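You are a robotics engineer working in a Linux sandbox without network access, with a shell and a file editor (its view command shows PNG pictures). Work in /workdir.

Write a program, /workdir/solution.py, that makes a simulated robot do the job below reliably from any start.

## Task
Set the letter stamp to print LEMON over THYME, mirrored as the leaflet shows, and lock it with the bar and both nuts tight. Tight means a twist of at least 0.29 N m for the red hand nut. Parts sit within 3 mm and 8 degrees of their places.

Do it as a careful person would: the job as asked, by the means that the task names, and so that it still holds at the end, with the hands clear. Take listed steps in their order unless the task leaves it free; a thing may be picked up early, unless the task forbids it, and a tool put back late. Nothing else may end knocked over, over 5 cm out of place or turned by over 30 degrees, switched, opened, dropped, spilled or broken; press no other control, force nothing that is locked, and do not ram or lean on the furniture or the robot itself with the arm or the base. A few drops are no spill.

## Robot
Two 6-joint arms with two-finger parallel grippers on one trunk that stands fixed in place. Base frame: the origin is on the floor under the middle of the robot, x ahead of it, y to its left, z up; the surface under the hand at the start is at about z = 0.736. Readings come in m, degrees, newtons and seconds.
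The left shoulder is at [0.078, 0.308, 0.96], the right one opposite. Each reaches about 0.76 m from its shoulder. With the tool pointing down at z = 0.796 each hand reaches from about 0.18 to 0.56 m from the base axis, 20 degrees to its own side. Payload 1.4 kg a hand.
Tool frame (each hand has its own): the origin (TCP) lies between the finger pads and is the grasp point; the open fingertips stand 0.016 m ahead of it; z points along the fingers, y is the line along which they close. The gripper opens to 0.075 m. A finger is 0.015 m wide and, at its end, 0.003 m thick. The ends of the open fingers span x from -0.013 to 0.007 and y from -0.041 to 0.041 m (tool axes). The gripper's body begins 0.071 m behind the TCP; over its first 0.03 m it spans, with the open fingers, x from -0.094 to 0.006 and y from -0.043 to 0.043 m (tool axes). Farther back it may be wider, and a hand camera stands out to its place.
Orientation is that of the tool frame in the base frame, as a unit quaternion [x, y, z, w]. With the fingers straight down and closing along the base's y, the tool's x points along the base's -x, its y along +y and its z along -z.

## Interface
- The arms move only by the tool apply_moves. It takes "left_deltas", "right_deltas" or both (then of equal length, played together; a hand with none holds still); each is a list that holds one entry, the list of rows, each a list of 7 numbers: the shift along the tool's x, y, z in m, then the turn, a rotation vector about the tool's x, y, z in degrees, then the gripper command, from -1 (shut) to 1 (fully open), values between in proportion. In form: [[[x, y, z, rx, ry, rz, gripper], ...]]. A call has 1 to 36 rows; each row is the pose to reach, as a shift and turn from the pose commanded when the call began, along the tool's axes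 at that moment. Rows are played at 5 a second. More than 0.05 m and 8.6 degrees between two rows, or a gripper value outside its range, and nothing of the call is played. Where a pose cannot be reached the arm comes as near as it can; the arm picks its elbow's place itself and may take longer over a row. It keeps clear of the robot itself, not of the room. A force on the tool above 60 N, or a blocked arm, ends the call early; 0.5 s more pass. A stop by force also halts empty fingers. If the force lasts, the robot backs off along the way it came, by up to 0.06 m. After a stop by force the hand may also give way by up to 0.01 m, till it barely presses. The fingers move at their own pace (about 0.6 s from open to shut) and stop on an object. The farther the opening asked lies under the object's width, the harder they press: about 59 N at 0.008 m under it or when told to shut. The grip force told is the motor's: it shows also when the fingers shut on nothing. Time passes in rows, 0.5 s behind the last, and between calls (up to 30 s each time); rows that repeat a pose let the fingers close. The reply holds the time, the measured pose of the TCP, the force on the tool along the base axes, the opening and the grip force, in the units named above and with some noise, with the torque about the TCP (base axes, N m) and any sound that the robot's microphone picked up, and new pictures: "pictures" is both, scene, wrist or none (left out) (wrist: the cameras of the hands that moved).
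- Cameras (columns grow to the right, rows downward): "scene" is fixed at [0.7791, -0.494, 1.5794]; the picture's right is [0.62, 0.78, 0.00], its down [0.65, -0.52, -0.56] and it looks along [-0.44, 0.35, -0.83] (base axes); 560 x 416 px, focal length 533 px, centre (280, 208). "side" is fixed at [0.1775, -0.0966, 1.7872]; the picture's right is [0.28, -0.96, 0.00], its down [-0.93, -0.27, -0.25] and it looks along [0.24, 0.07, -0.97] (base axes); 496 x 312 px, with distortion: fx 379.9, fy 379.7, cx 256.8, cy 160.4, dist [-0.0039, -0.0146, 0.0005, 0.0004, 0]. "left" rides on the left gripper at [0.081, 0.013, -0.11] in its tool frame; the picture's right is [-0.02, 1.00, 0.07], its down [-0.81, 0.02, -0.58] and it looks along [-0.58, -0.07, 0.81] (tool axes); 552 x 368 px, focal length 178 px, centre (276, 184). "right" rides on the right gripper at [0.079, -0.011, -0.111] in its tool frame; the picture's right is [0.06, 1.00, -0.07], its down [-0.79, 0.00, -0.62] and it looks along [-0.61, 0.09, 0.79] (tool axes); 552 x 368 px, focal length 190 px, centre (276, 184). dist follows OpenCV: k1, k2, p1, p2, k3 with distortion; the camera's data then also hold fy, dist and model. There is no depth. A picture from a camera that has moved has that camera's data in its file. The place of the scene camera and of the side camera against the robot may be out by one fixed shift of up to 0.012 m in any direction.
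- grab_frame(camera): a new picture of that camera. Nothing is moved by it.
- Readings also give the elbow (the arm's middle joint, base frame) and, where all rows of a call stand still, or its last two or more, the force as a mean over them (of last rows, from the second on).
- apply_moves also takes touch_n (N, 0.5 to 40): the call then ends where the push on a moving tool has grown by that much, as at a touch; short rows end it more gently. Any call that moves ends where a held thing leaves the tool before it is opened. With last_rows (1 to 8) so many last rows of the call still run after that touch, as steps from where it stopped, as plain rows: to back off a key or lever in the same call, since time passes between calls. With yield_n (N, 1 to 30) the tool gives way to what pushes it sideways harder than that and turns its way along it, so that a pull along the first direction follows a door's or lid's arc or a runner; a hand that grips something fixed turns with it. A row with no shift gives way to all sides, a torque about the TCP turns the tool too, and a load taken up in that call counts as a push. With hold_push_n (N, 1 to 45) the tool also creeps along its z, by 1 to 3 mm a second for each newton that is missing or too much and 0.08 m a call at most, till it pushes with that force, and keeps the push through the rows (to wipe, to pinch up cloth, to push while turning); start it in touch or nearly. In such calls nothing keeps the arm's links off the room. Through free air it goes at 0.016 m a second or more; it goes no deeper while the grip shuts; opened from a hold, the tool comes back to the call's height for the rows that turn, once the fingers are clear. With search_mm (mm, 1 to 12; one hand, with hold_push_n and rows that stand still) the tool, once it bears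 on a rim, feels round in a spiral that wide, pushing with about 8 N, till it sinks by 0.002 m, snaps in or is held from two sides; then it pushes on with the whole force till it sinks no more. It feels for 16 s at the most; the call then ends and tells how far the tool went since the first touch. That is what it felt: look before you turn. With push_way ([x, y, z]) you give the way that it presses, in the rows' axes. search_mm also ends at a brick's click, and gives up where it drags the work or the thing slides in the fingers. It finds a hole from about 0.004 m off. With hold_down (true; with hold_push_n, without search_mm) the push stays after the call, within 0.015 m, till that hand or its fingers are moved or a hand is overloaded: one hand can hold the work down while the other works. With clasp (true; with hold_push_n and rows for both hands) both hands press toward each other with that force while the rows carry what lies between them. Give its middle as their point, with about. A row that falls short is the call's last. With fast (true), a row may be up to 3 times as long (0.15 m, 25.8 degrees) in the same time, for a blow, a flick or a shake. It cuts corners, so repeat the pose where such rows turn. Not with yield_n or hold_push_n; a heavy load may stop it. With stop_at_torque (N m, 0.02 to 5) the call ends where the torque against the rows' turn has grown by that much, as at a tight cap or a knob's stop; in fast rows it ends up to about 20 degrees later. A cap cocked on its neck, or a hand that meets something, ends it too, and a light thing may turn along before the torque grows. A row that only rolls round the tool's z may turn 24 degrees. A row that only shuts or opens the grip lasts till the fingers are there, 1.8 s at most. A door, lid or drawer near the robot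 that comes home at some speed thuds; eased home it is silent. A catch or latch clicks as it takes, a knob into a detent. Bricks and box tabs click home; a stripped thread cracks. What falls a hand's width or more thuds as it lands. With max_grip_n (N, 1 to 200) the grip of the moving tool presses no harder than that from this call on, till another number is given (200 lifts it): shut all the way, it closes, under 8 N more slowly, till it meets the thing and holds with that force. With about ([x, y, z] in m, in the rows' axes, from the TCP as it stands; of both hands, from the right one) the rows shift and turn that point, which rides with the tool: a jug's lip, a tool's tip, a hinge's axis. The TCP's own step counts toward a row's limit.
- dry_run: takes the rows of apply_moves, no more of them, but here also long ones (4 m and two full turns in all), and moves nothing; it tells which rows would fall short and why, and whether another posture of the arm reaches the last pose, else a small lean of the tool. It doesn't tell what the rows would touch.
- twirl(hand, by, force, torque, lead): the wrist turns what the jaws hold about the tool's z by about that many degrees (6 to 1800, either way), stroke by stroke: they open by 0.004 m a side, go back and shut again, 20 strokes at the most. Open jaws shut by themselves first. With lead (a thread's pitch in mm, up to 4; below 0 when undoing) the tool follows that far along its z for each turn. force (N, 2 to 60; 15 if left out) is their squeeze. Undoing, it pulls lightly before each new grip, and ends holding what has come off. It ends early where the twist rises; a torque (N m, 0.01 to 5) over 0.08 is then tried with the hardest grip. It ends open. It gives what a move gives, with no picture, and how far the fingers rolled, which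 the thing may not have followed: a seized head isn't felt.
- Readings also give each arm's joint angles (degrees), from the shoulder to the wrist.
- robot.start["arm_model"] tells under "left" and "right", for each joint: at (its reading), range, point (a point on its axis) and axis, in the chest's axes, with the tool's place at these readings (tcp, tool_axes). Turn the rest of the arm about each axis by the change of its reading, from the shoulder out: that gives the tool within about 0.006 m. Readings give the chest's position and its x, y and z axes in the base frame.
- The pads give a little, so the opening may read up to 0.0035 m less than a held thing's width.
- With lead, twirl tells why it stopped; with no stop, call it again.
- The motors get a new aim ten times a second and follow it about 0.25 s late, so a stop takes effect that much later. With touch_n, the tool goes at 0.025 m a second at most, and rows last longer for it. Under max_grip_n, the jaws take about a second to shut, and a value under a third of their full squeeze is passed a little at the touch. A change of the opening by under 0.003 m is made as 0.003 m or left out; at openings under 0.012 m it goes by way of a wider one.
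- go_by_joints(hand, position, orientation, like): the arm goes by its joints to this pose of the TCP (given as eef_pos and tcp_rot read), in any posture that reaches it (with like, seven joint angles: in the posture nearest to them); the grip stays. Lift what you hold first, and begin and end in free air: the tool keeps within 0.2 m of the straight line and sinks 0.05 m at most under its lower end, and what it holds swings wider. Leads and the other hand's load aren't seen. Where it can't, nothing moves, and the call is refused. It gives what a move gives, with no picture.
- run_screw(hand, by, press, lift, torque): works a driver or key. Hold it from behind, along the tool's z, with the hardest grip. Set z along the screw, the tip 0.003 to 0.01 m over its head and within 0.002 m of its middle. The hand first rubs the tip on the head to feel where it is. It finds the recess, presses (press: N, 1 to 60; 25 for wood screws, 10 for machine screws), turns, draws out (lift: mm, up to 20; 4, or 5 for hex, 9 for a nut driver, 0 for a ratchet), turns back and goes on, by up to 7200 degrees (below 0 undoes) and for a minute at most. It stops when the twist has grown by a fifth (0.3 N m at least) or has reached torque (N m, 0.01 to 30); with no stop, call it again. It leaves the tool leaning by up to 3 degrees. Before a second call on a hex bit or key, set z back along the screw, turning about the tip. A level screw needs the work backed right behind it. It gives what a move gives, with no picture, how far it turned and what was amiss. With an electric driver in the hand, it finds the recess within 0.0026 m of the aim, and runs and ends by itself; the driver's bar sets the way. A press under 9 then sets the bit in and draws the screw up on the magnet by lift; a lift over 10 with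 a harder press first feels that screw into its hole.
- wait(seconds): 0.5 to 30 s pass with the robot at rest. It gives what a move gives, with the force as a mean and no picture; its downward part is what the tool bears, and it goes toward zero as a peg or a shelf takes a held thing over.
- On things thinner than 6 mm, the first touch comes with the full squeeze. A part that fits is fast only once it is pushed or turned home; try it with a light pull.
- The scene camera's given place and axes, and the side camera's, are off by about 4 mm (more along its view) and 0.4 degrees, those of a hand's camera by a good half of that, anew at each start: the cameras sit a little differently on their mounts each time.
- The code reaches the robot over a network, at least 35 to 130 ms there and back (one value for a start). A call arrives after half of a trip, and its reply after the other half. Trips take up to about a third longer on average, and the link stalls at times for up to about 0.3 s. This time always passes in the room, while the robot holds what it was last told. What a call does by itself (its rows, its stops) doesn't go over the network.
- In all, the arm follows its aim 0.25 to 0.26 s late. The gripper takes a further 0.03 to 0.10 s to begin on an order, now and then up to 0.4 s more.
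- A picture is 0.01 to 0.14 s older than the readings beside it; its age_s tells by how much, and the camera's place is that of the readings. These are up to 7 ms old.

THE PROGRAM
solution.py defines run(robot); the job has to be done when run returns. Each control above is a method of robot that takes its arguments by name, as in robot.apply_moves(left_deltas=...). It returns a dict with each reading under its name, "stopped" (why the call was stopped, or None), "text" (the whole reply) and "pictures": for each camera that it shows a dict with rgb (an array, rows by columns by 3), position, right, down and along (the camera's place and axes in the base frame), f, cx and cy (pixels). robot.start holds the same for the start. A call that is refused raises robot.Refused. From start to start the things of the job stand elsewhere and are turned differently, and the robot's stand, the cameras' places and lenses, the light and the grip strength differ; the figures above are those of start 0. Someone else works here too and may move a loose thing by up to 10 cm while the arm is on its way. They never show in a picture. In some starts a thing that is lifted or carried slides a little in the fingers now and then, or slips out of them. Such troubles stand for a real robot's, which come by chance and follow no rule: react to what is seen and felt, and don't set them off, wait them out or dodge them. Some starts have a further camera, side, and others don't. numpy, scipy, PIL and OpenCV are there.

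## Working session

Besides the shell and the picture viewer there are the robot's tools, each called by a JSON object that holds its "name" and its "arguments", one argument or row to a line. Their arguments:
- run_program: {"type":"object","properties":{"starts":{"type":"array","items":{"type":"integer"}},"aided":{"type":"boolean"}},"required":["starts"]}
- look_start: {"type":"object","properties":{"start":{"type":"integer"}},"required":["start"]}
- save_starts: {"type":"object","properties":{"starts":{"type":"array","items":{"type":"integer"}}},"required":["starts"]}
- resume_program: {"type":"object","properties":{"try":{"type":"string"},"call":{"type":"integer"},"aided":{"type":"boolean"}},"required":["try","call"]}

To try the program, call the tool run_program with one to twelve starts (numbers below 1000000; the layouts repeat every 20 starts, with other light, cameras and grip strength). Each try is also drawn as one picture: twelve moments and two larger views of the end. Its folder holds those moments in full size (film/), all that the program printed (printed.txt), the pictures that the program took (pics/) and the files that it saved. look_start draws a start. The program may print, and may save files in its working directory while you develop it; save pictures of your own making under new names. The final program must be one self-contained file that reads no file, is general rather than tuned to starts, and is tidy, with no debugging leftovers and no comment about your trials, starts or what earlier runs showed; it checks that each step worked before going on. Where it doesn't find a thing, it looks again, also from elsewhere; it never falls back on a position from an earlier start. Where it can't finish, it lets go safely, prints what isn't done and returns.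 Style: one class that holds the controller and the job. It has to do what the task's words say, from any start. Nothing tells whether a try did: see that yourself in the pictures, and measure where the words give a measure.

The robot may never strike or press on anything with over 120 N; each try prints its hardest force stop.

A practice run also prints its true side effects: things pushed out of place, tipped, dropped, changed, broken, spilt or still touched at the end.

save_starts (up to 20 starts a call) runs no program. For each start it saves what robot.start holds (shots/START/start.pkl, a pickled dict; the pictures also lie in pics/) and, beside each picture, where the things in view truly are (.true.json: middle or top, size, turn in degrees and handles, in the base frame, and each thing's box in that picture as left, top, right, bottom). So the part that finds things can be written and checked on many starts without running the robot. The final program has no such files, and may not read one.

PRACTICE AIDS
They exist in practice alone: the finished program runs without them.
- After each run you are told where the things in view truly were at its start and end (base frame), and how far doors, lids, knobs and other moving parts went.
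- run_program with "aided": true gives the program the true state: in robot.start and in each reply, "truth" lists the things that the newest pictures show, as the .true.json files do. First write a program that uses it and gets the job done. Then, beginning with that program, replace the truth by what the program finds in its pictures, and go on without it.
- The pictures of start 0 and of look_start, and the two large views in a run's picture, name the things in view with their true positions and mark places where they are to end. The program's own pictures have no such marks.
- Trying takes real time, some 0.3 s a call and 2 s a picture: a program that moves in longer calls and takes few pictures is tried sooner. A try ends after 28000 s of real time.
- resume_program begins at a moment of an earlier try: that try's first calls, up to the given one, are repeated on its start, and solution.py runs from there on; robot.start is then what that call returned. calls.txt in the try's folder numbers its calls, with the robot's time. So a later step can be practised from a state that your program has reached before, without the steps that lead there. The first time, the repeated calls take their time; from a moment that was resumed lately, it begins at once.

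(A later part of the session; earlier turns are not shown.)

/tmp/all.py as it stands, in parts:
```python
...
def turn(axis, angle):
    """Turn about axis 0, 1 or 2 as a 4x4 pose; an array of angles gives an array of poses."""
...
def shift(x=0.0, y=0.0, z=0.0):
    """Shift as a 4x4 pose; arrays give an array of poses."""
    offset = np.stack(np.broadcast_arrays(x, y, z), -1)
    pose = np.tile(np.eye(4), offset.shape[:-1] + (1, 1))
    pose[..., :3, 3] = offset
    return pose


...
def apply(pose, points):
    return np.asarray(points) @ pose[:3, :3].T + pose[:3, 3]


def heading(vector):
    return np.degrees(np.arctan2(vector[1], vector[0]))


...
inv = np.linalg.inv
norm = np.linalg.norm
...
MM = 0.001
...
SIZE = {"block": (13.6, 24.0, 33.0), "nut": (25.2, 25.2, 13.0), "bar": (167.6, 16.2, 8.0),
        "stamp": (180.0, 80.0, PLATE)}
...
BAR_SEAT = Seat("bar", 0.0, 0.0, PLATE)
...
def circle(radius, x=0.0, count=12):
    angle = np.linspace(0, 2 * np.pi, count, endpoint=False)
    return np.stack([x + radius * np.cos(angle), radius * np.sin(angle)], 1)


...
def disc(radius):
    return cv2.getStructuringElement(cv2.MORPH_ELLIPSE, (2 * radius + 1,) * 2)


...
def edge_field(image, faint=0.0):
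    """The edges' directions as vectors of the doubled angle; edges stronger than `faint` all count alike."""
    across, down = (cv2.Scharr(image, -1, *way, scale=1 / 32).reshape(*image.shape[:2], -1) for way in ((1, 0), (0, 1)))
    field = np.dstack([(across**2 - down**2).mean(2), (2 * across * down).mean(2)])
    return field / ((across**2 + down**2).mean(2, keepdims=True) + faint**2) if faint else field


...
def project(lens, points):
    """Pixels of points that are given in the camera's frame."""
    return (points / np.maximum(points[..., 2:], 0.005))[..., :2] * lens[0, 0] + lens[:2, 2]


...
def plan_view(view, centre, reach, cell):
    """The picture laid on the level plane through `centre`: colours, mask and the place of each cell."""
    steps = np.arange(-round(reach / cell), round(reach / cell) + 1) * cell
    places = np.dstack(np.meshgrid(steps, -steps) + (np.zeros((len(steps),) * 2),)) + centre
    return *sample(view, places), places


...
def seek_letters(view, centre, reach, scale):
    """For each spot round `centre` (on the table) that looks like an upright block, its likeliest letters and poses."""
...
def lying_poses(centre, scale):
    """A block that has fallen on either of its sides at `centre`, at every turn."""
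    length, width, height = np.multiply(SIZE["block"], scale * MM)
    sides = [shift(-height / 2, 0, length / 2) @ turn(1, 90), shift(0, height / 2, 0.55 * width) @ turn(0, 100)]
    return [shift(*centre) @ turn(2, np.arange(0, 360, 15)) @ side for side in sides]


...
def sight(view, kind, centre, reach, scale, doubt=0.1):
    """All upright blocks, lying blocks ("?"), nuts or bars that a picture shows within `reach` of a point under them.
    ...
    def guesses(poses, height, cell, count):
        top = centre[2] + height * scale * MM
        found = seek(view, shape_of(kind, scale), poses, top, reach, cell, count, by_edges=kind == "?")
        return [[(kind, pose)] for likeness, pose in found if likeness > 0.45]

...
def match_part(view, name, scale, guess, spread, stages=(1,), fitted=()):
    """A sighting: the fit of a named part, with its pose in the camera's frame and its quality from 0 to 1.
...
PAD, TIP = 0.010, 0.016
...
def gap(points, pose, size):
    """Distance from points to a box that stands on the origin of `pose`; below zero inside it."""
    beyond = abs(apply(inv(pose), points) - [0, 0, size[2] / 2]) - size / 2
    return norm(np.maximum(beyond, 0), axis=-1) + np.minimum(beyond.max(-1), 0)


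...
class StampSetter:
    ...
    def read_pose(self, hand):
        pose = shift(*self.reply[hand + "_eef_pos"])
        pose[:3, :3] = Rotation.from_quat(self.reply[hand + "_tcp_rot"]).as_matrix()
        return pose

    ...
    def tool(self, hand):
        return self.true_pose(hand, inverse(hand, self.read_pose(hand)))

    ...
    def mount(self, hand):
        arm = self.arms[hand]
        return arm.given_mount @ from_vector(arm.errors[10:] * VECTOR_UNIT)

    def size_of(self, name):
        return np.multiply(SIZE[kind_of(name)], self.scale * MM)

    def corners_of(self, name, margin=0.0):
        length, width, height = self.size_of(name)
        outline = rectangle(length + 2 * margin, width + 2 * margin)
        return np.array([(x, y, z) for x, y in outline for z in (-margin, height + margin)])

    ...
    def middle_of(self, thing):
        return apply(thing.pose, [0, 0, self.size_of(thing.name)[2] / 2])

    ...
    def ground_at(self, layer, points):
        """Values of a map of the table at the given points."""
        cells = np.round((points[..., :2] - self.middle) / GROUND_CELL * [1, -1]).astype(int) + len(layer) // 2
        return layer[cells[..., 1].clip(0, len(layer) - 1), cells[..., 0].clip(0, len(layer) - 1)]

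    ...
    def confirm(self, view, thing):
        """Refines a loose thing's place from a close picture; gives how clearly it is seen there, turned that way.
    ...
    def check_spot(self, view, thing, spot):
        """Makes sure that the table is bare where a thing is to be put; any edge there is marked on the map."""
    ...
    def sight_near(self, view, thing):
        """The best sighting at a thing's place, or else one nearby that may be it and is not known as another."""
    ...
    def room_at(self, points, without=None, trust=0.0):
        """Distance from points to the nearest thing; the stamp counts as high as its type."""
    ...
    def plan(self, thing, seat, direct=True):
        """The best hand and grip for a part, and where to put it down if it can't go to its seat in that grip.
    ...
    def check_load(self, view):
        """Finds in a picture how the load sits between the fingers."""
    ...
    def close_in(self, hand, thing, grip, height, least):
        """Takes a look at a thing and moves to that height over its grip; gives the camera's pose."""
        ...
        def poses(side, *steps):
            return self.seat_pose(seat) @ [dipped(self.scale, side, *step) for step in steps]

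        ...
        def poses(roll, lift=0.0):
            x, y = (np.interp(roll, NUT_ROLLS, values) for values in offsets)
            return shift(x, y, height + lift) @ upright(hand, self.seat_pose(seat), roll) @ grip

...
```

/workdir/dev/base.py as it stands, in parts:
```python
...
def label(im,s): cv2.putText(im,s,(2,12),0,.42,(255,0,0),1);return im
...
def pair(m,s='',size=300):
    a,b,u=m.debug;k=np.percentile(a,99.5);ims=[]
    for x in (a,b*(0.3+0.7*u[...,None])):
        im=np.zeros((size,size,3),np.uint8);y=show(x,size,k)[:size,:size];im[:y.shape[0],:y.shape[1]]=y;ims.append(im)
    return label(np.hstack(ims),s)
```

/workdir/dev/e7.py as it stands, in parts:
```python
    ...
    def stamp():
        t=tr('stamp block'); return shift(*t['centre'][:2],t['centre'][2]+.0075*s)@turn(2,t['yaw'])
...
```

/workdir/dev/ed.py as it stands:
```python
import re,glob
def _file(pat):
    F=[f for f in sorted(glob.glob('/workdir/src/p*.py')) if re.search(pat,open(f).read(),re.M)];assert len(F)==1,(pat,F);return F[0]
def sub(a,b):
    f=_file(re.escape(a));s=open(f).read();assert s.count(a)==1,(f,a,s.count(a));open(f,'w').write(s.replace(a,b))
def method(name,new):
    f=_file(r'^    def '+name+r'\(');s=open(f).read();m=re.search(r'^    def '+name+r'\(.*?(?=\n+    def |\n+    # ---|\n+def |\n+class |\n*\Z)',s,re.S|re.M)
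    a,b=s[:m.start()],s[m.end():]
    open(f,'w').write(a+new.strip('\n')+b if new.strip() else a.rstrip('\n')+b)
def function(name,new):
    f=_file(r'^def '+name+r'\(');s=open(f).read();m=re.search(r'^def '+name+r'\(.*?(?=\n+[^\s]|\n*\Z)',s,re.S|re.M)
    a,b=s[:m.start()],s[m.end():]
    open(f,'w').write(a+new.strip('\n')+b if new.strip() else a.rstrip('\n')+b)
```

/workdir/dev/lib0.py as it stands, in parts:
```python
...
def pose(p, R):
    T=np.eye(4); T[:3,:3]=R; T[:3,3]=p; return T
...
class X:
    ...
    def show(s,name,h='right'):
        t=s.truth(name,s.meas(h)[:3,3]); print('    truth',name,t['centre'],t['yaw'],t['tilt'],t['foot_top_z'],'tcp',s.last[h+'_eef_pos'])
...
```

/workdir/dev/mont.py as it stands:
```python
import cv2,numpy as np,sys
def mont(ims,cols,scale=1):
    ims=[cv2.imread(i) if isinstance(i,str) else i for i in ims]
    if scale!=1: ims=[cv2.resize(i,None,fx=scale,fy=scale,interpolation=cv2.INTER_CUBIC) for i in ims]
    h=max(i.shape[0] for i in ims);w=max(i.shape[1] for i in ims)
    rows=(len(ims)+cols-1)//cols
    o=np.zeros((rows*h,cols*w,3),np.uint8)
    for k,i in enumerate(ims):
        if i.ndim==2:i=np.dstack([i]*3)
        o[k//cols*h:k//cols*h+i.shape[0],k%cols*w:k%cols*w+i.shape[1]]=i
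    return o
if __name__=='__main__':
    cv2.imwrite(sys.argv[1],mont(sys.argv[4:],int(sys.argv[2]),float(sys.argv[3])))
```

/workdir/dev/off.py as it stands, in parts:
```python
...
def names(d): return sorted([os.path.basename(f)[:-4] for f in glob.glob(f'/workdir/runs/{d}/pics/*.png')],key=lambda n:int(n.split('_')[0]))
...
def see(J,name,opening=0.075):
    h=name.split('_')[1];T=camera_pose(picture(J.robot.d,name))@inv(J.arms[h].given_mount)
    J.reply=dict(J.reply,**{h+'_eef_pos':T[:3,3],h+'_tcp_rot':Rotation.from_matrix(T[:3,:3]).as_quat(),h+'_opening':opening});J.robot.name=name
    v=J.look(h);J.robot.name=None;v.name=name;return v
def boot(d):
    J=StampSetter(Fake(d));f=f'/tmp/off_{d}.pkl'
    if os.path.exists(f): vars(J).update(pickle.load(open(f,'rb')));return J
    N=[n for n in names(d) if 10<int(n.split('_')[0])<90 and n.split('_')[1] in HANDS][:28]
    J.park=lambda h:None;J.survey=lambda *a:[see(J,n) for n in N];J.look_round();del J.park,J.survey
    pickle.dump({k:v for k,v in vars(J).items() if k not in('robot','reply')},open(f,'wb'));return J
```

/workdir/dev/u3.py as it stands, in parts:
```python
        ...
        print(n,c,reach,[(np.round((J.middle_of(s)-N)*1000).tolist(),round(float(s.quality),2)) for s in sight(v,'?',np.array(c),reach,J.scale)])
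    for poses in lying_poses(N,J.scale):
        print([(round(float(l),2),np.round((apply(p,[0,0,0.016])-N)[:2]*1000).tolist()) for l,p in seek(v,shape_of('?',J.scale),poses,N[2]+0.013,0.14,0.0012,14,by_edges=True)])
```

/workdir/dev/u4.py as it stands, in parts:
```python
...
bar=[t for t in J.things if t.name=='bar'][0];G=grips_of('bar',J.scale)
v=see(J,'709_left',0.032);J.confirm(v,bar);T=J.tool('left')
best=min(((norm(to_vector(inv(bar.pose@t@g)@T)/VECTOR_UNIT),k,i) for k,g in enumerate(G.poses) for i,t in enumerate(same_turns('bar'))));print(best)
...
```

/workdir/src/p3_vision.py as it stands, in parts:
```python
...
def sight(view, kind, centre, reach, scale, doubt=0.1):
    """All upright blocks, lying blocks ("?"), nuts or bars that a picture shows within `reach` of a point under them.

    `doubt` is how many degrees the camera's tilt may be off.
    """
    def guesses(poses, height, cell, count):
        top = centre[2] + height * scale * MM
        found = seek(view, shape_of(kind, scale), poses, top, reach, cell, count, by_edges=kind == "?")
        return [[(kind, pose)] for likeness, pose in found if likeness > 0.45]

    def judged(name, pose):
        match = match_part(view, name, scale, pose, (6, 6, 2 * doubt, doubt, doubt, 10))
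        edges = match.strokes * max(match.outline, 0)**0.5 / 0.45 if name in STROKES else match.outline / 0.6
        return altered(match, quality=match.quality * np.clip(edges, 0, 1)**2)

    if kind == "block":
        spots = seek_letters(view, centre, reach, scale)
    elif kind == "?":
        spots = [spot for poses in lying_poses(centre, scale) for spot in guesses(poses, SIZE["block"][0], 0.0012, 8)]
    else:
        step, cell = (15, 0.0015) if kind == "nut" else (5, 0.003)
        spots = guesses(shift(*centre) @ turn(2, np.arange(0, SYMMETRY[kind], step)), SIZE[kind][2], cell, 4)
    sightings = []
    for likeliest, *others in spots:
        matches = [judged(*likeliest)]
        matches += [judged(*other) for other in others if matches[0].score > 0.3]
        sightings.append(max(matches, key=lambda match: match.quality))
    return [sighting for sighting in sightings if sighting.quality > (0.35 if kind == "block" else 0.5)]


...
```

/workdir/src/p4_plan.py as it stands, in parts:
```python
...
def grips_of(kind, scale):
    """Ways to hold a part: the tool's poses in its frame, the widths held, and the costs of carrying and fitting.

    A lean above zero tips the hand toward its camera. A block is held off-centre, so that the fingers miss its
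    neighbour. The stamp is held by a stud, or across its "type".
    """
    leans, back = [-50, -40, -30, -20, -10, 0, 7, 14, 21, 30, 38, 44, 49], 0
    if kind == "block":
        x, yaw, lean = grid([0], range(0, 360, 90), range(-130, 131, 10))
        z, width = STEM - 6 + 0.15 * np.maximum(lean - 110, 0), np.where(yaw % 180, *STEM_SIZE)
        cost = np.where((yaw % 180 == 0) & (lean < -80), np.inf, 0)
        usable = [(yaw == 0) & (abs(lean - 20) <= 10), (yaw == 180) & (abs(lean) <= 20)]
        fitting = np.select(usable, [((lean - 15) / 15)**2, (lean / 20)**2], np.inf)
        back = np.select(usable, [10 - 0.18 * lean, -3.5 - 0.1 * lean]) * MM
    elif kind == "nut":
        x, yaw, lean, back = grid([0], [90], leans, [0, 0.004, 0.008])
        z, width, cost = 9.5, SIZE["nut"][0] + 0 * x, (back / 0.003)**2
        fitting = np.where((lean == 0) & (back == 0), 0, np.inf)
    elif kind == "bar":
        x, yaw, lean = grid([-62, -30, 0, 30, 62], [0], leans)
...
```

View /workdir/dev/a.png

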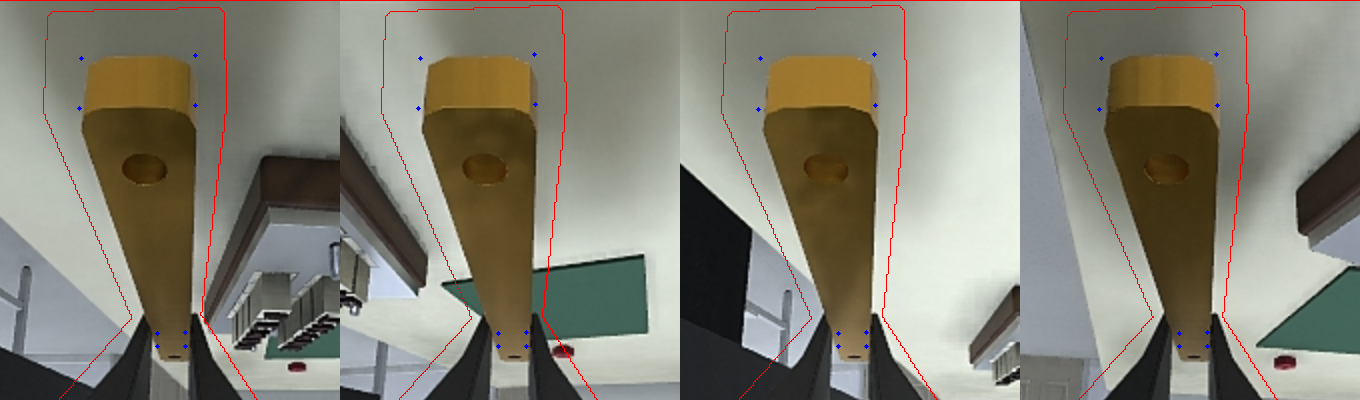

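```bash
cd /workdir; python - <<'E'
s=open('dev/u4.py').read();s=s[:s.index('ims=[]')]+'''
ims=[];QUIET=True
for n in ('715_left','720_left','727_left','734_left','741_left','747_left','674_right','677_right','683_right','686_right'):
    v=see(J,n,0.0155 if 'left' in n else 0.075)
    if 'left' in n:
        J.check_load(v);P=J.tool('left')@bar.held;spot=shift(*P[:2,3],J.table)@turn(2,heading(P[:,0]))
    else: spot=shift(0.36,-0.12,J.table)@turn(2,90)
    try: J.check_spot(v,bar,spot);r='free'
    except Exception as e: r=repr(e)
    light,clear,places=plan_view(v,spot[:3,3],0.11,0.002)
    sharp=norm(edge_field(np.log(light+0.004)),axis=2)>0.17**2;c=cv2.erode(clear.astype(np.uint8),disc(2))>0;inn=gap(places,spot,J.size_of('bar'))<0.005
    print(n,spot[:2,3],heading(spot[:,0]),r,(sharp&c&inn).sum(),(c&inn).sum(),P[2,3]-J.table, J.ground_at(J.ground.footing,spot[:3,3]))
    im=show(light);im[~c]//=3;im[inn]=im[inn]*[1,.7,.7];im[sharp&c]=(0,0,255);ims.append(label(cv2.resize(im,None,fx=2.7,fy=2.7,interpolation=0),n))
cv2.imwrite('/workdir/dev/a.png',mont(ims,5))
'''
open('dev/u5.py','w').write(s)
E
python dev/u5.py
```

```text
  confirm bar [np.float64(0.6947216404683952), np.float64(0.6949758755675003)] 0.77 0.0 0.99 [3.01, -0.18, -4.37, -0.3, 0.03, -0.69]
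(np.float64(15.212042172081496), 49, 1)
[  24.99    0.     10.43    0.   -139.8    -2.  ]
715_left [ 0.49 -0.05] -104.51490870603767 free 0 0 0.06555338248242137 0.068
720_left [0.28 0.22] -104.59976763978877 free 0 0 0.06406590900564557 0.078587530817554
727_left [ 0.27 -0.12] -74.00789601668184 free 0 0 0.05874651591774438 0.044
734_left [0.26 0.08] -88.91734747940698 free 0 0 0.0614942277770939 0.044
741_left [0.51 0.02] -74.16970347622595 free 0 0 0.0639198328005619 0.04
747_left [0.42 0.15] 28.878276171551587 free 0 0 0.06108191672543284 0.044
674_right [ 0.36 -0.12] 90.0 free 0 0 0.06108191672543284 0.0662117814289874
677_right [ 0.36 -0.12] 90.0 free 0 21 0.06108191672543284 0.0662117814289874
683_right [ 0.36 -0.12] 90.0 free 0 0 0.06108191672543284 0.0662117814289874
686_right [ 0.36 -0.12] 90.0 free 0 19 0.06108191672543284 0.0662117814289874
```

View /workdir/dev/a.png

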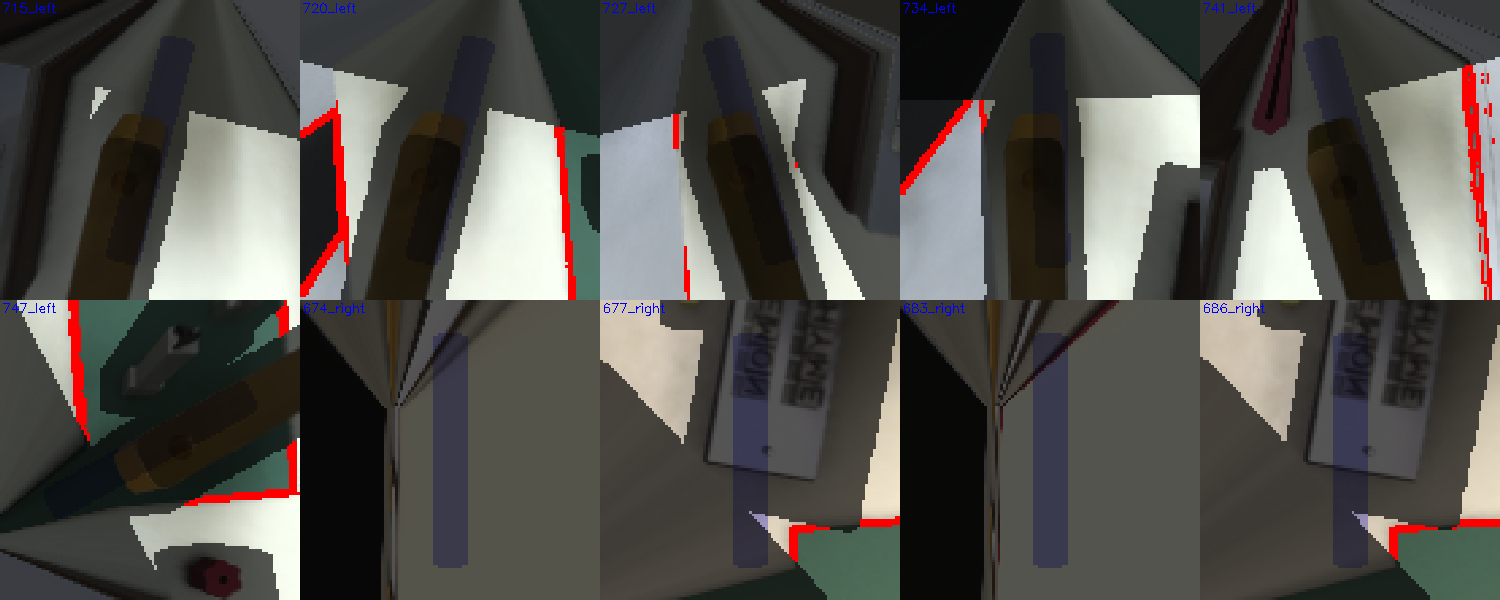

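```bash
cd /workdir; python - <<'E'
s=open('dev/u4.py').read();s=s[:s.index("v=see(J,'709")]+'''
for n,o in (('699_left',.075),('701_left',0.075),('703_left',0.032),('709_left',0.032)):
    v=see(J,n,o);J.confirm(v,bar);T=J.tool('left');print(n,bar.pose[:3,3]*1000,heading(bar.pose[:,0]),'pad in bar',apply(inv(bar.pose)@T,[0,0,PAD])*1000,np.degrees(np.arccos(-T[2,2])))
bar.width=G.widths[0];J.arms['left'].load=bar;ims=[]
for k in (49,36):
  bar.held=inv(G.poses[k])
  for n in ('713_left','715_left','720_left','727_left'):
    v=see(J,n,0.0155);J.check_load(v);P=J.tool('left')@bar.held;spot=shift(*P[:2,3],J.table)@turn(2,heading(P[:,0]))
    try: J.check_spot(v,bar,spot);r='free'
    except Exception as e: r=repr(e)
    print(k,n,r,P[2,3]-J.table)
    im=cv2.imread(f'/workdir/runs/{d}/pics/{n}.png');im=cv2.resize(im,None,fx=2,fy=2);m=cv2.resize(v.clear,None,fx=2,fy=2,interpolation=0)
    cv2.drawContours(im,cv2.findContours(m,cv2.RETR_LIST,cv2.CHAIN_APPROX_NONE)[0],-1,(0,0,255),1)
    for p in project(v.lens,apply(inv(J.mount('left'))@bar.held,J.corners_of('bar'))): cv2.circle(im,(int(2*p[0]+1),int(2*p[1]+1)),2,(255,0,0),-1)
    ims.append(im[:400,380:720])
for n in ('701_left','703_left','709_left','713_left'): ims.append(cv2.resize(cv2.imread(f'/workdir/runs/{d}/pics/{n}.png'),None,fx=2,fy=2)[:400,380:720])
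cv2.imwrite('/workdir/dev/a.png',mont(ims,4))
'''
open('dev/u6.py','w').write(s)
E
python dev/u6.py
```

```text
  confirm bar [np.float64(0.7908769660214624), np.float64(0.7952797087883571)] 0.88 0.0 1.0 [1.73, 1.47, -0.19, -0.02, 0.0, -0.24]
699_left [318.99  65.07 739.66] 85.26286511486252 pad in bar [-32.38 -33.14  89.97] 9.273269211049529
  confirm bar [np.float64(0.8789085235899035), np.float64(0.8819913725492826)] 0.98 0.0 1.0 [-10.86, -5.44, 1.34, 0.01, -0.0, 0.15]
701_left [323.54  53.75 740.34] 85.4128812996798 pad in bar [17.66  8.89 80.65] 37.064603635339864
  confirm bar [np.float64(0.8338241709931132), np.float64(0.8349656154305232)] 0.93 0.0 1.0 [2.43, 3.08, -0.53, -0.14, 0.02, -0.48]
703_left [320.65  56.44 740.  ] 84.93412157747193 pad in bar [-3.1  -1.61 38.15] 37.92804358808265
  confirm bar [np.float64(0.7338504168541403), np.float64(0.6689899798673018)] 0.82 0.0 0.98 [4.82, 0.08, -0.02, -0.19, 0.07, -0.4]
709_left [321.    61.24 740.22] 84.53344382501093 pad in bar [-13.83  -4.95  11.61] 37.39592908611822
  load 0.52 [1.61, 0.57, -1.14, -0.05, -0.53, -0.43] 0.0 0.63
49 713_left free 0.07400267738347743
  load 0.57 [-0.65, 0.44, 0.59, -0.04, -0.1, -0.35] 0.0 0.62
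49 715_left free 0.07353975018187187
  load 0.65 [-0.54, 0.47, 0.4, -0.06, 0.15, -0.29] 0.0 0.62
49 720_left free 0.07206689265428212
  load 0.56 [0.79, 0.38, -0.59, -0.04, -0.12, -0.15] 0.0 0.64
49 727_left free 0.06681594012297742
  load 0.67 [-0.01, 0.32, -0.0, 0.02, -0.0, 0.14] 0.0 0.62
36 713_left InterruptedError('the place was not free') 0.07421327206108497
  load 0.7 [-0.0, 0.16, 0.03, 0.0, -0.04, -0.09] 0.0 0.6
36 715_left InterruptedError('the place was not free') 0.07354737163739389
  load 0.67 [-0.03, 0.1, -0.01, -0.01, 0.03, 0.02] 0.0 0.61
36 720_left InterruptedError('the place was not free') 0.07191180427487731
  load 0.65 [-0.03, -0.01, -0.01, -0.01, 0.03, 0.06] 0.0 0.56
36 727_left InterruptedError('the place was not free') 0.06619110308866982
```

View /workdir/dev/a.png

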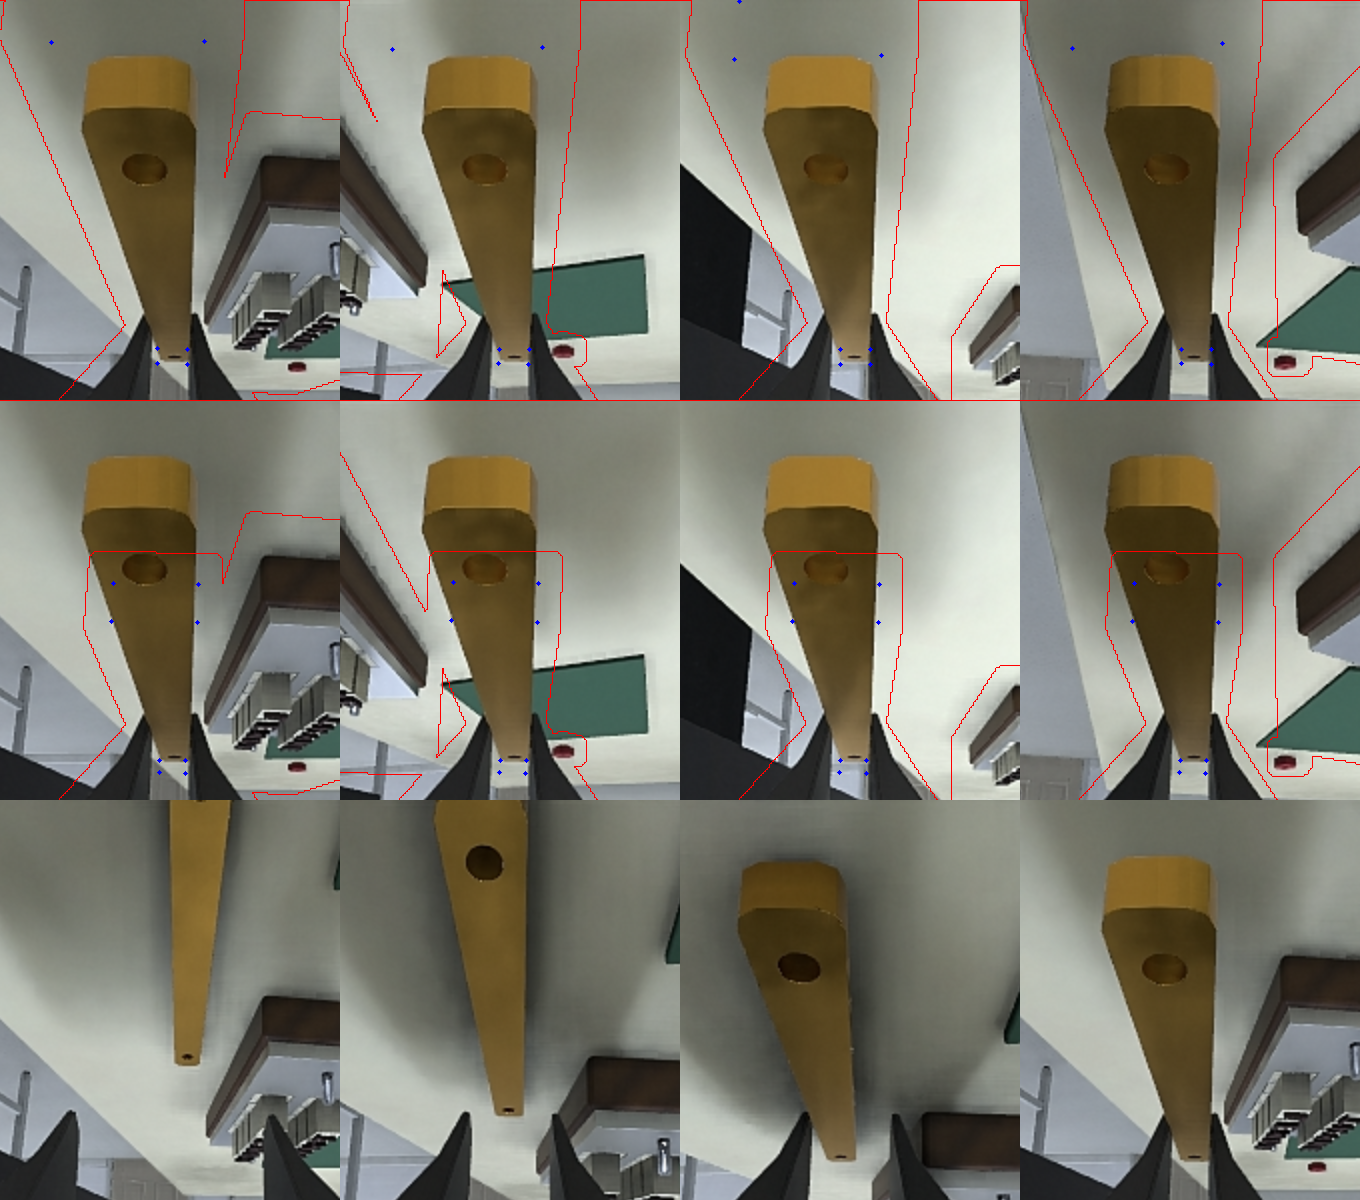

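```bash
cd /workdir; python - <<'E'
s=open('dev/u4.py').read();s=s[:s.index("v=see(J,'709")]+'''
ims=[]
def snap(m,t):
    if hasattr(m,'debug'): ims.append(pair(m,n,260))
for n in ('671_left','674_right','680_left','683_right','690_left','693_right'):
    v=see(J,n);q=J.confirm(v,bar);T=J.tool(v.hand);print(n,q,bar.pose[:3,3]*1000,heading(bar.pose[:,0]),'pad in bar',apply(inv(bar.pose)@T,[0,0,PAD])*1000,np.degrees(np.arccos(-T[2,2])),'depth',apply(inv(v.pose)@bar.pose,J.corners_of('bar'))[:,2].min())
    m=match_part(v,'bar',J.scale,bar.pose,(4,4,.1,.05,.05,1.5));print(m.score,m.tint,m.outline,m.seen)
cv2.imwrite('/workdir/dev/a.png',mont(ims,2))
'''
open('dev/u7.py','w').write(s)
E
python dev/u7.py; grep -h -B2 "SETBACK a part was not in its place" runs/04[89]*/notes.txt runs/05*/notes.txt | grep -v "SETBACK\|^--" | cut -c1-130
```

```text
  confirm bar [np.float64(0.7790056457151463), np.float64(0.7824653894585598)] 0.87 0.0 1.0 [1.83, 1.65, -0.19, -0.02, 0.0, -0.29]
671_left 0.7824653894585598 [318.82  65.19 739.67] 85.20851363922198 pad in bar [-34.3  -35.24  87.62] 9.310515089212457 depth 0.15061126353715296
0.8644500378298157 [ 0.19 -1.65] 0.9621862769126892 1.0
  confirm bar [np.float64(0.8742618689173499), np.float64(0.8742618685206711)] 0.97 0.0 1.0 [5.75, -0.66, -0.22, 0.01, 0.01, 0.22]
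674_right 0.8742618689173499 [319.95  70.88 739.71] 85.42946511679388 pad in bar [58.59  0.84 82.47] 14.035714084727708 depth 0.07084342248017665
0.9714020776048301 [ 0.71 -1.99] 0.988609254360199 1.0
  confirm bar [np.float64(0.780537252076863), np.float64(0.7840724590756463)] 0.87 0.0 1.0 [-5.68, 0.5, 0.2, -0.02, 0.0, -0.17]
680_left 0.7840724590756463 [319.    65.25 739.64] 85.25600147444256 pad in bar [-32.11 -34.4   87.65] 9.460321492115154 depth 0.15253918167446737
0.8698602441726737 [ 0.18 -1.64] 0.960324227809906 1.0
  confirm bar [np.float64(0.8691314133489467), np.float64(0.8754250688951779)] 0.97 0.0 1.0 [5.34, -1.67, -0.17, -0.0, 0.0, -0.08]
683_right 0.8754250688951779 [321.1   70.43 739.69] 85.17365804748248 pad in bar [61.86  1.83 84.01] 14.028860587010955 depth 0.0689957294881609
0.9728122111818995 [ 0.71 -1.98] 0.9890195727348328 1.0
  confirm bar [np.float64(0.779958596328482), np.float64(0.7795375418640473)] 0.87 0.0 1.0 [-5.39, 1.61, 0.15, -0.01, 0.01, 0.04]
690_left 0.779958596328482 [319.05  65.2  739.62] 85.2093267825268 pad in bar [-30.04 -36.12  84.11] 9.43503788039975 depth 0.1496682355372845
0.8633544077310178 [ 0.18 -1.64] 0.9585999846458435 1.0
  confirm bar [np.float64(0.8729369139687274), np.float64(0.8729369140431715)] 0.97 0.0 1.0 [6.16, -0.4, -0.24, 0.01, 0.01, 0.19]
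693_right 0.8729369140431715 [319.96  71.3  739.67] 85.40172270495724 pad in bar [60.    2.06 83.29] 13.81359355341023 depth 0.07061016295923095
0.9698582695630241 [ 0.7  -1.96] 0.9891944527626038 1.0
[192 p63 318s] plan M right cost 0.39 take 0.03 grip 14 slack 0 tilt 9.67 direct
[194 p64 321s]   confirm M [-0] 0 -0.24 1 [1 -0.04 0.01 0 -0 -0.13]
[496 p134 873s] plan Y left cost 3.19 take 2.55 grip 15 slack -10 tilt 19.99 direct
[498 p135 876s]   confirm Y [-0] 0 -0.25 1 [0.72 -0.76 0 -0 0 0.33]
[537 p147 877s]   settle [0.07 -1.9 -0.76] dq [0.36 5.1 2.7 -8.3 -0.09 -0.74] res [-0.09 0.02 0.24 -0.16 0.32 0] trim [-0.06 0.27 
[538 p148 877s]   confirm bar [0] 0.6 0 0.93 [-1.2 -6.5 0.01 -0 0.02 0.1]
[389 p119 636s] rake ? right 1.02 55 50 51.36 [-0.03 -0.01 0]
[391 p120 639s]   confirm ? [0.2] 0.22 -0 1 [0.36 0.05 0.41 -0.02 0.16 0]
[77 p40 131s] plan bar left cost 7.8 take 1.66 grip 34 slack 0 tilt 20.94 [0.38 0.18]
[80 p41 155s]   confirm bar [0] 0.14 0 0.22 [2.4 1.4 0.01 0 -0 -0.2]
[68 p35 113s] plan L left cost 5.11 take 0 grip 40 slack 0 tilt 0.03 [0.36 -0.04]
[70 p36 125s]   confirm L [0.03 0] 0.38 0.08 1 [2 1.5 0 -0 -0 -0.22]
[637 p160 1033s]   settle [-2.4 -0.4 -0.18] dq [-0.11 2.6 5.5 -7.7 -0.4 -1.2] res [0.07 -0.26 0.57 0.16 0.19 -0.23] trim [-0.04 0.
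[638 p161 1033s]   confirm nut [0] 0 0.52 1 [-0.33 -0.88 -0 -0 -0 0.29]
[744 p171 1318s]   settle [-0.54 -0.63 -0.75] dq [0.26 4.2 3.2 -8 0.19 -0.09] res [-0.1 0.12 -0.02 0.04 0.02 0.06] trim [0.02 -0.0
[745 p172 1318s]   confirm nut [0] 0 0.32 1 [-0.07 -0.37 0 0 0 -0.02]
[651 p170 1051s]   settle [-0.75 -0.23 -0.38] dq [0.52 5.9 3.8 -10.5 -0.49 -0.61] res [-0.02 0.14 -0.14 0.3 -0.14 0.02] trim [-0.1
[652 p171 1051s]   confirm bar [0] 0.18 0 1 [6.7 3.2 -0 -0 0 0.02]
[682 p176 1179s]   settle [-1.7 0.44 0.94] dq [-0.05 5.6 3.5 -10.1 -0.55 0.87] res [0.06 -0.27 0.21 0.22 -0.15 -0.14] trim [0.02 0
[683 p177 1179s]   confirm nut [0] 0 0.5 1 [0.57 -1.1 -0.01 0 -0 0.31]
[658 p168 1089s] plan bar right cost 9.96 take 1.24 grip 57 slack 0 tilt 0.36 [0.52 -0.05]
[660 p169 1097s]   confirm bar [0] 0.67 0 1 [3 -0.8 -0.01 0 0 0.12]
[856 p199 1468s]   settle [0.6 0.47 1.4] dq [1 6 -0.25 -6.2 0.52 1.9] res [0.03 -0.21 0.01 -0.02 0.1 -0.28] trim [0.06 0.05 0.19 0
[857 p200 1468s]   confirm nut [0] 0 -0.09 1 [-0.31 0.34 0 -0 0 -0.75]
```

```bash
cd /workdir; python - <<'E'
s=open('dev/u4.py').read();s=s[:s.index("v=see(J,'709")]+'''
import traceback
def am(**kw):
    R=np.array([v for k,v in kw.items() if 'deltas' in k][0][0]);D=np.diff(np.vstack([np.zeros(7),R]),axis=0);print({k:v for k,v in kw.items() if 'deltas' not in k},len(R),norm(D[:,:3],axis=1).max(),norm(D[:,3:6],axis=1).max(),R[-1,6]);raise End()
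J.robot.apply_moves=am
v=see(J,'671_left');s=J.sight_near(v,bar);print(s.pose[:3,3],bar.pose[:3,3]);bar.pose=s.pose;J.berth=J.stamp.pose
p=J.plan(bar,BAR_SEAT)
v=see(J,'674_right');J.arms['right'].aim=J.read_pose('right');J.robot.name='674_right';J.arms['right'].opening=0.032
try: J.close_in('right',bar,p.grip,0.025,0.3)
except BaseException: traceback.print_exc(limit=1)
'''
open('dev/u8.py','w').write(s)
E
python dev/u8.py; sed -n 618,632p runs/057_start510/calls.txt; cd runs/057_start510/pics; for n in 668_right 671_left 674_right 677_right 680_left 683_right 686_right 690_left 693_right 696_right 699_left 701_left; do echo -n "$n "; cut -c1-42 $n.json; echo; done | grep .
```

```text
  near bar 0.02 [('bar', np.float64(0.825902254692076))]
[0.32 0.07 0.74] [0.32 0.06 0.74]
plan bar right cost 1.36 take 1.3 grip 59 slack 0 tilt 13.98 direct
  confirm bar [np.float64(0.8848784775947859), np.float64(0.8848784775627356)] 0.98 0.0 1.0 [4.2, -1.01, 0.01, 0.0, 0.01, 0.44]
{'fast': False, 'touch_n': 30} 13 0.005970577310412499 0.8514257389769222 -0.1466666666666666
618 981.6 s apply_moves
619 981.6 s grab_frame
620 986.0 s apply_moves
621 989.3 s apply_moves
622 989.4 s grab_frame
623 993.1 s apply_moves
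624 997.4 s apply_moves
625 997.5 s grab_frame
626 998.7 s apply_moves
627 1001.0 s apply_moves
628 1001.1 s grab_frame
629 1005.0 s apply_moves
630 1008.3 s apply_moves
631 1008.4 s grab_frame
632 1012.1 s apply_moves
668_right {"position": [0.3093, 0.0264, 0.9431], "ri
671_left {"position": [0.3029, 0.0669, 0.9525], "ri
674_right {"position": [0.3277, 0.0182, 0.9235], "ri
677_right {"position": [0.3296, -0.0961, 1.018], "ri
680_left {"position": [0.3022, 0.0686, 0.9528], "ri
683_right {"position": [0.3291, 0.0208, 0.9252], "ri
686_right {"position": [0.3296, -0.0971, 1.0201], "r
690_left {"position": [0.3041, 0.0708, 0.9493], "ri
693_right {"position": [0.3267, 0.0204, 0.9248], "ri
696_right {"position": [0.329, -0.0942, 1.019], "rig
699_left {"position": [0.3006, 0.0684, 0.9549], "ri
701_left {"position": [0.3287, 0.2019, 0.8645], "riTraceback (most recent call last):
  File "/workdir/dev/u8.py", line 13, in <module>
    try: J.close_in('right',bar,p.grip,0.025,0.3)
         ~~~~~~~~~~^^^^^^^^^^^^^^^^^^^^^^^^^^^^^^
End
```

```bash
cd /workdir; cp -r src /tmp/src_057; python - <<'E'
exec(open('dev/ed.py').read())
function('lying_poses','''
def lying(spot, scale, yaw, roll):
    """Pose of a block that has fallen on a spot: at no roll on its broad side, at 90 degrees on its foot's end."""
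    length, width, height = np.multiply(SIZE["block"], scale * MM)
    flat, edgewise = abs(turn(2, roll)[0, :2])
    middle = shift(*spot[:2], spot[2] + 0.5 * length * flat + 0.43 * width * edgewise)
    return middle @ turn(2, yaw) @ turn(1, 90 + 10 * edgewise) @ turn(2, roll) @ shift(z=-height / 2)
''')
sub('''    if kind == "block":
        spots = seek_letters(view, centre, reach, scale)
    elif kind == "?":
        spots = [spot for poses in lying_poses(centre, scale) for spot in guesses(poses, SIZE["block"][0], 0.0012, 8)]
''','''    def ways_to_lie(pose):
        spot, yaw = [*apply(pose, [0, 0, SIZE["block"][2] / 2 * scale * MM])[:2], centre[2]], heading(pose[:, 2])
        return [("?", lying(spot, scale, yaw + flip, roll)) for flip, roll in product((0, 180), (0, 55, 90, 125))]

    if kind == "block":
        spots = seek_letters(view, centre, reach, scale)
    elif kind == "?":
        sides = [lying(centre, scale, np.arange(0, 360, 15), roll) for roll in (0, 90)]
        spots = [spot + (ways_to_lie(spot[0][1]) if doubt < 1 else [])
                 for poses in sides for spot in guesses(poses, SIZE["block"][0], 0.0012, 8)]
''')
sub('if matches[0].score > 0.3]','if matches[0].score > (0.15 if kind == "?" else 0.3)]')
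E
cat > dev/u9.py <<'E'
exec(open('/workdir/dev/off.py').read())
d='057_start511';J=boot(d);N=np.array([0.414,0.024,J.table]);J.stamp.pose=shift(0.392,-0.073,J.table)@turn(2,109)
J.things=[t for t in J.things if t.trust>0.3 and not(t.name in 'LON' or t.name=='M' and t.pose[1,3]>-0.2 or t.name=='E' and t.pose[1,3]<0)]
ims=[];part=int(sys.argv[1])
for n in [n for n in names(d) if 337<=int(n.split('_')[0])<=413 or 478<=int(n.split('_')[0])<=534 or int(n.split('_')[0])>595][part::2]:
    v=see(J,n);c=v.pose[:3,3]-0.03*J.tool(v.hand)[:3,0];c[2]=J.table;t=time.time()
    S=[s for s in sight(v,'?',c,0.14,J.scale) if J.room_at(J.middle_of(s),None,0.3)>0.004 and J.ground_at(J.ground.inside,J.middle_of(s))>0.02]
    T=[s for s in S if norm((J.middle_of(s)-N)[:2])<0.015];F=[s for s in S if norm((J.middle_of(s)-N)[:2])>=0.015]
    f=lambda s:f"q{s.quality:.2f} o{s.outline:.2f} {((J.middle_of(s)-N)*1000).round()} ax {heading(s.pose[:,2]):.0f} roll {np.degrees(np.arctan2(s.pose[2,1],-s.pose[2,0])):.0f}"
    p=apply(inv(v.pose),N+[0,0,0.008]);u=project(v.lens,p);vis=p[2]>0.03 and 15<u[0]<537 and 15<u[1]<353 and v.clear[int(u[1]),int(u[0])] and abs(c-N).max()<0.14
    if S or vis: print(n,f'{time.time()-t:.1f}s','vis' if vis else '','TRUE '+f(max(T,key=lambda s:s.quality)) if T else '','FALSE '+f(max(F,key=lambda s:s.quality)) if F else '')
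    for L in (T,F):
        if L: ims.append(pair(max(L,key=lambda s:s.quality),n+(' T' if L is T else ' F'),150))
cv2.imwrite(f'/workdir/dev/a{part}.png',mont(ims[:15],5))
E
python dev/u9.py 0 > /tmp/o0 & python dev/u9.py 1 > /tmp/o1; wait; sort -n /tmp/o0 /tmp/o1; python dev/mont.py dev/a.png 1 1 dev/a0.png dev/a1.png
```

```text
337_right 2.7s vis  
341_left 4.0s vis  
348_right 5.4s vis  
354_left 3.3s vis  
362_left 3.6s vis TRUE q0.61 o0.69 [-0.  1.  6.] ax 78 roll -0 
379_left 1.3s   FALSE q0.51 o0.52 [115. 196.  10.] ax 177 roll 90
384_right 3.9s vis  
386_right 3.9s   FALSE q0.58 o0.55 [244. -66.  10.] ax 82 roll 90
390_left 5.3s   FALSE q0.53 o0.53 [267.  70.  10.] ax 76 roll 90
480_right 4.4s vis  
487_left 1.7s vis  
489_left 3.1s vis TRUE q0.54 o0.57 [ 1.  2. 12.] ax 86 roll 125 FALSE q0.73 o0.60 [  40. -145.   12.] ax 109 roll 125
491_left 3.2s vis TRUE q0.55 o0.55 [ 8.  2. 12.] ax 79 roll 125 
510_left 3.2s vis  
524_left 3.1s   FALSE q0.58 o0.54 [319. 121.  10.] ax 148 roll 90
597_left 2.0s   FALSE q0.55 o0.53 [318. 120.  10.] ax 148 roll 90
604_right 5.0s vis  
609_left 3.0s vis  
619_left 4.6s vis  
628_left 4.0s vis TRUE q0.52 o0.56 [ 7.  1. 12.] ax 78 roll 125 FALSE q0.59 o0.56 [  38. -144.   12.] ax 108 roll 125
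669_left 3.9s vis  
675_left 1.9s   FALSE q0.55 o0.55 [269.  18.  10.] ax -93 roll 90
```

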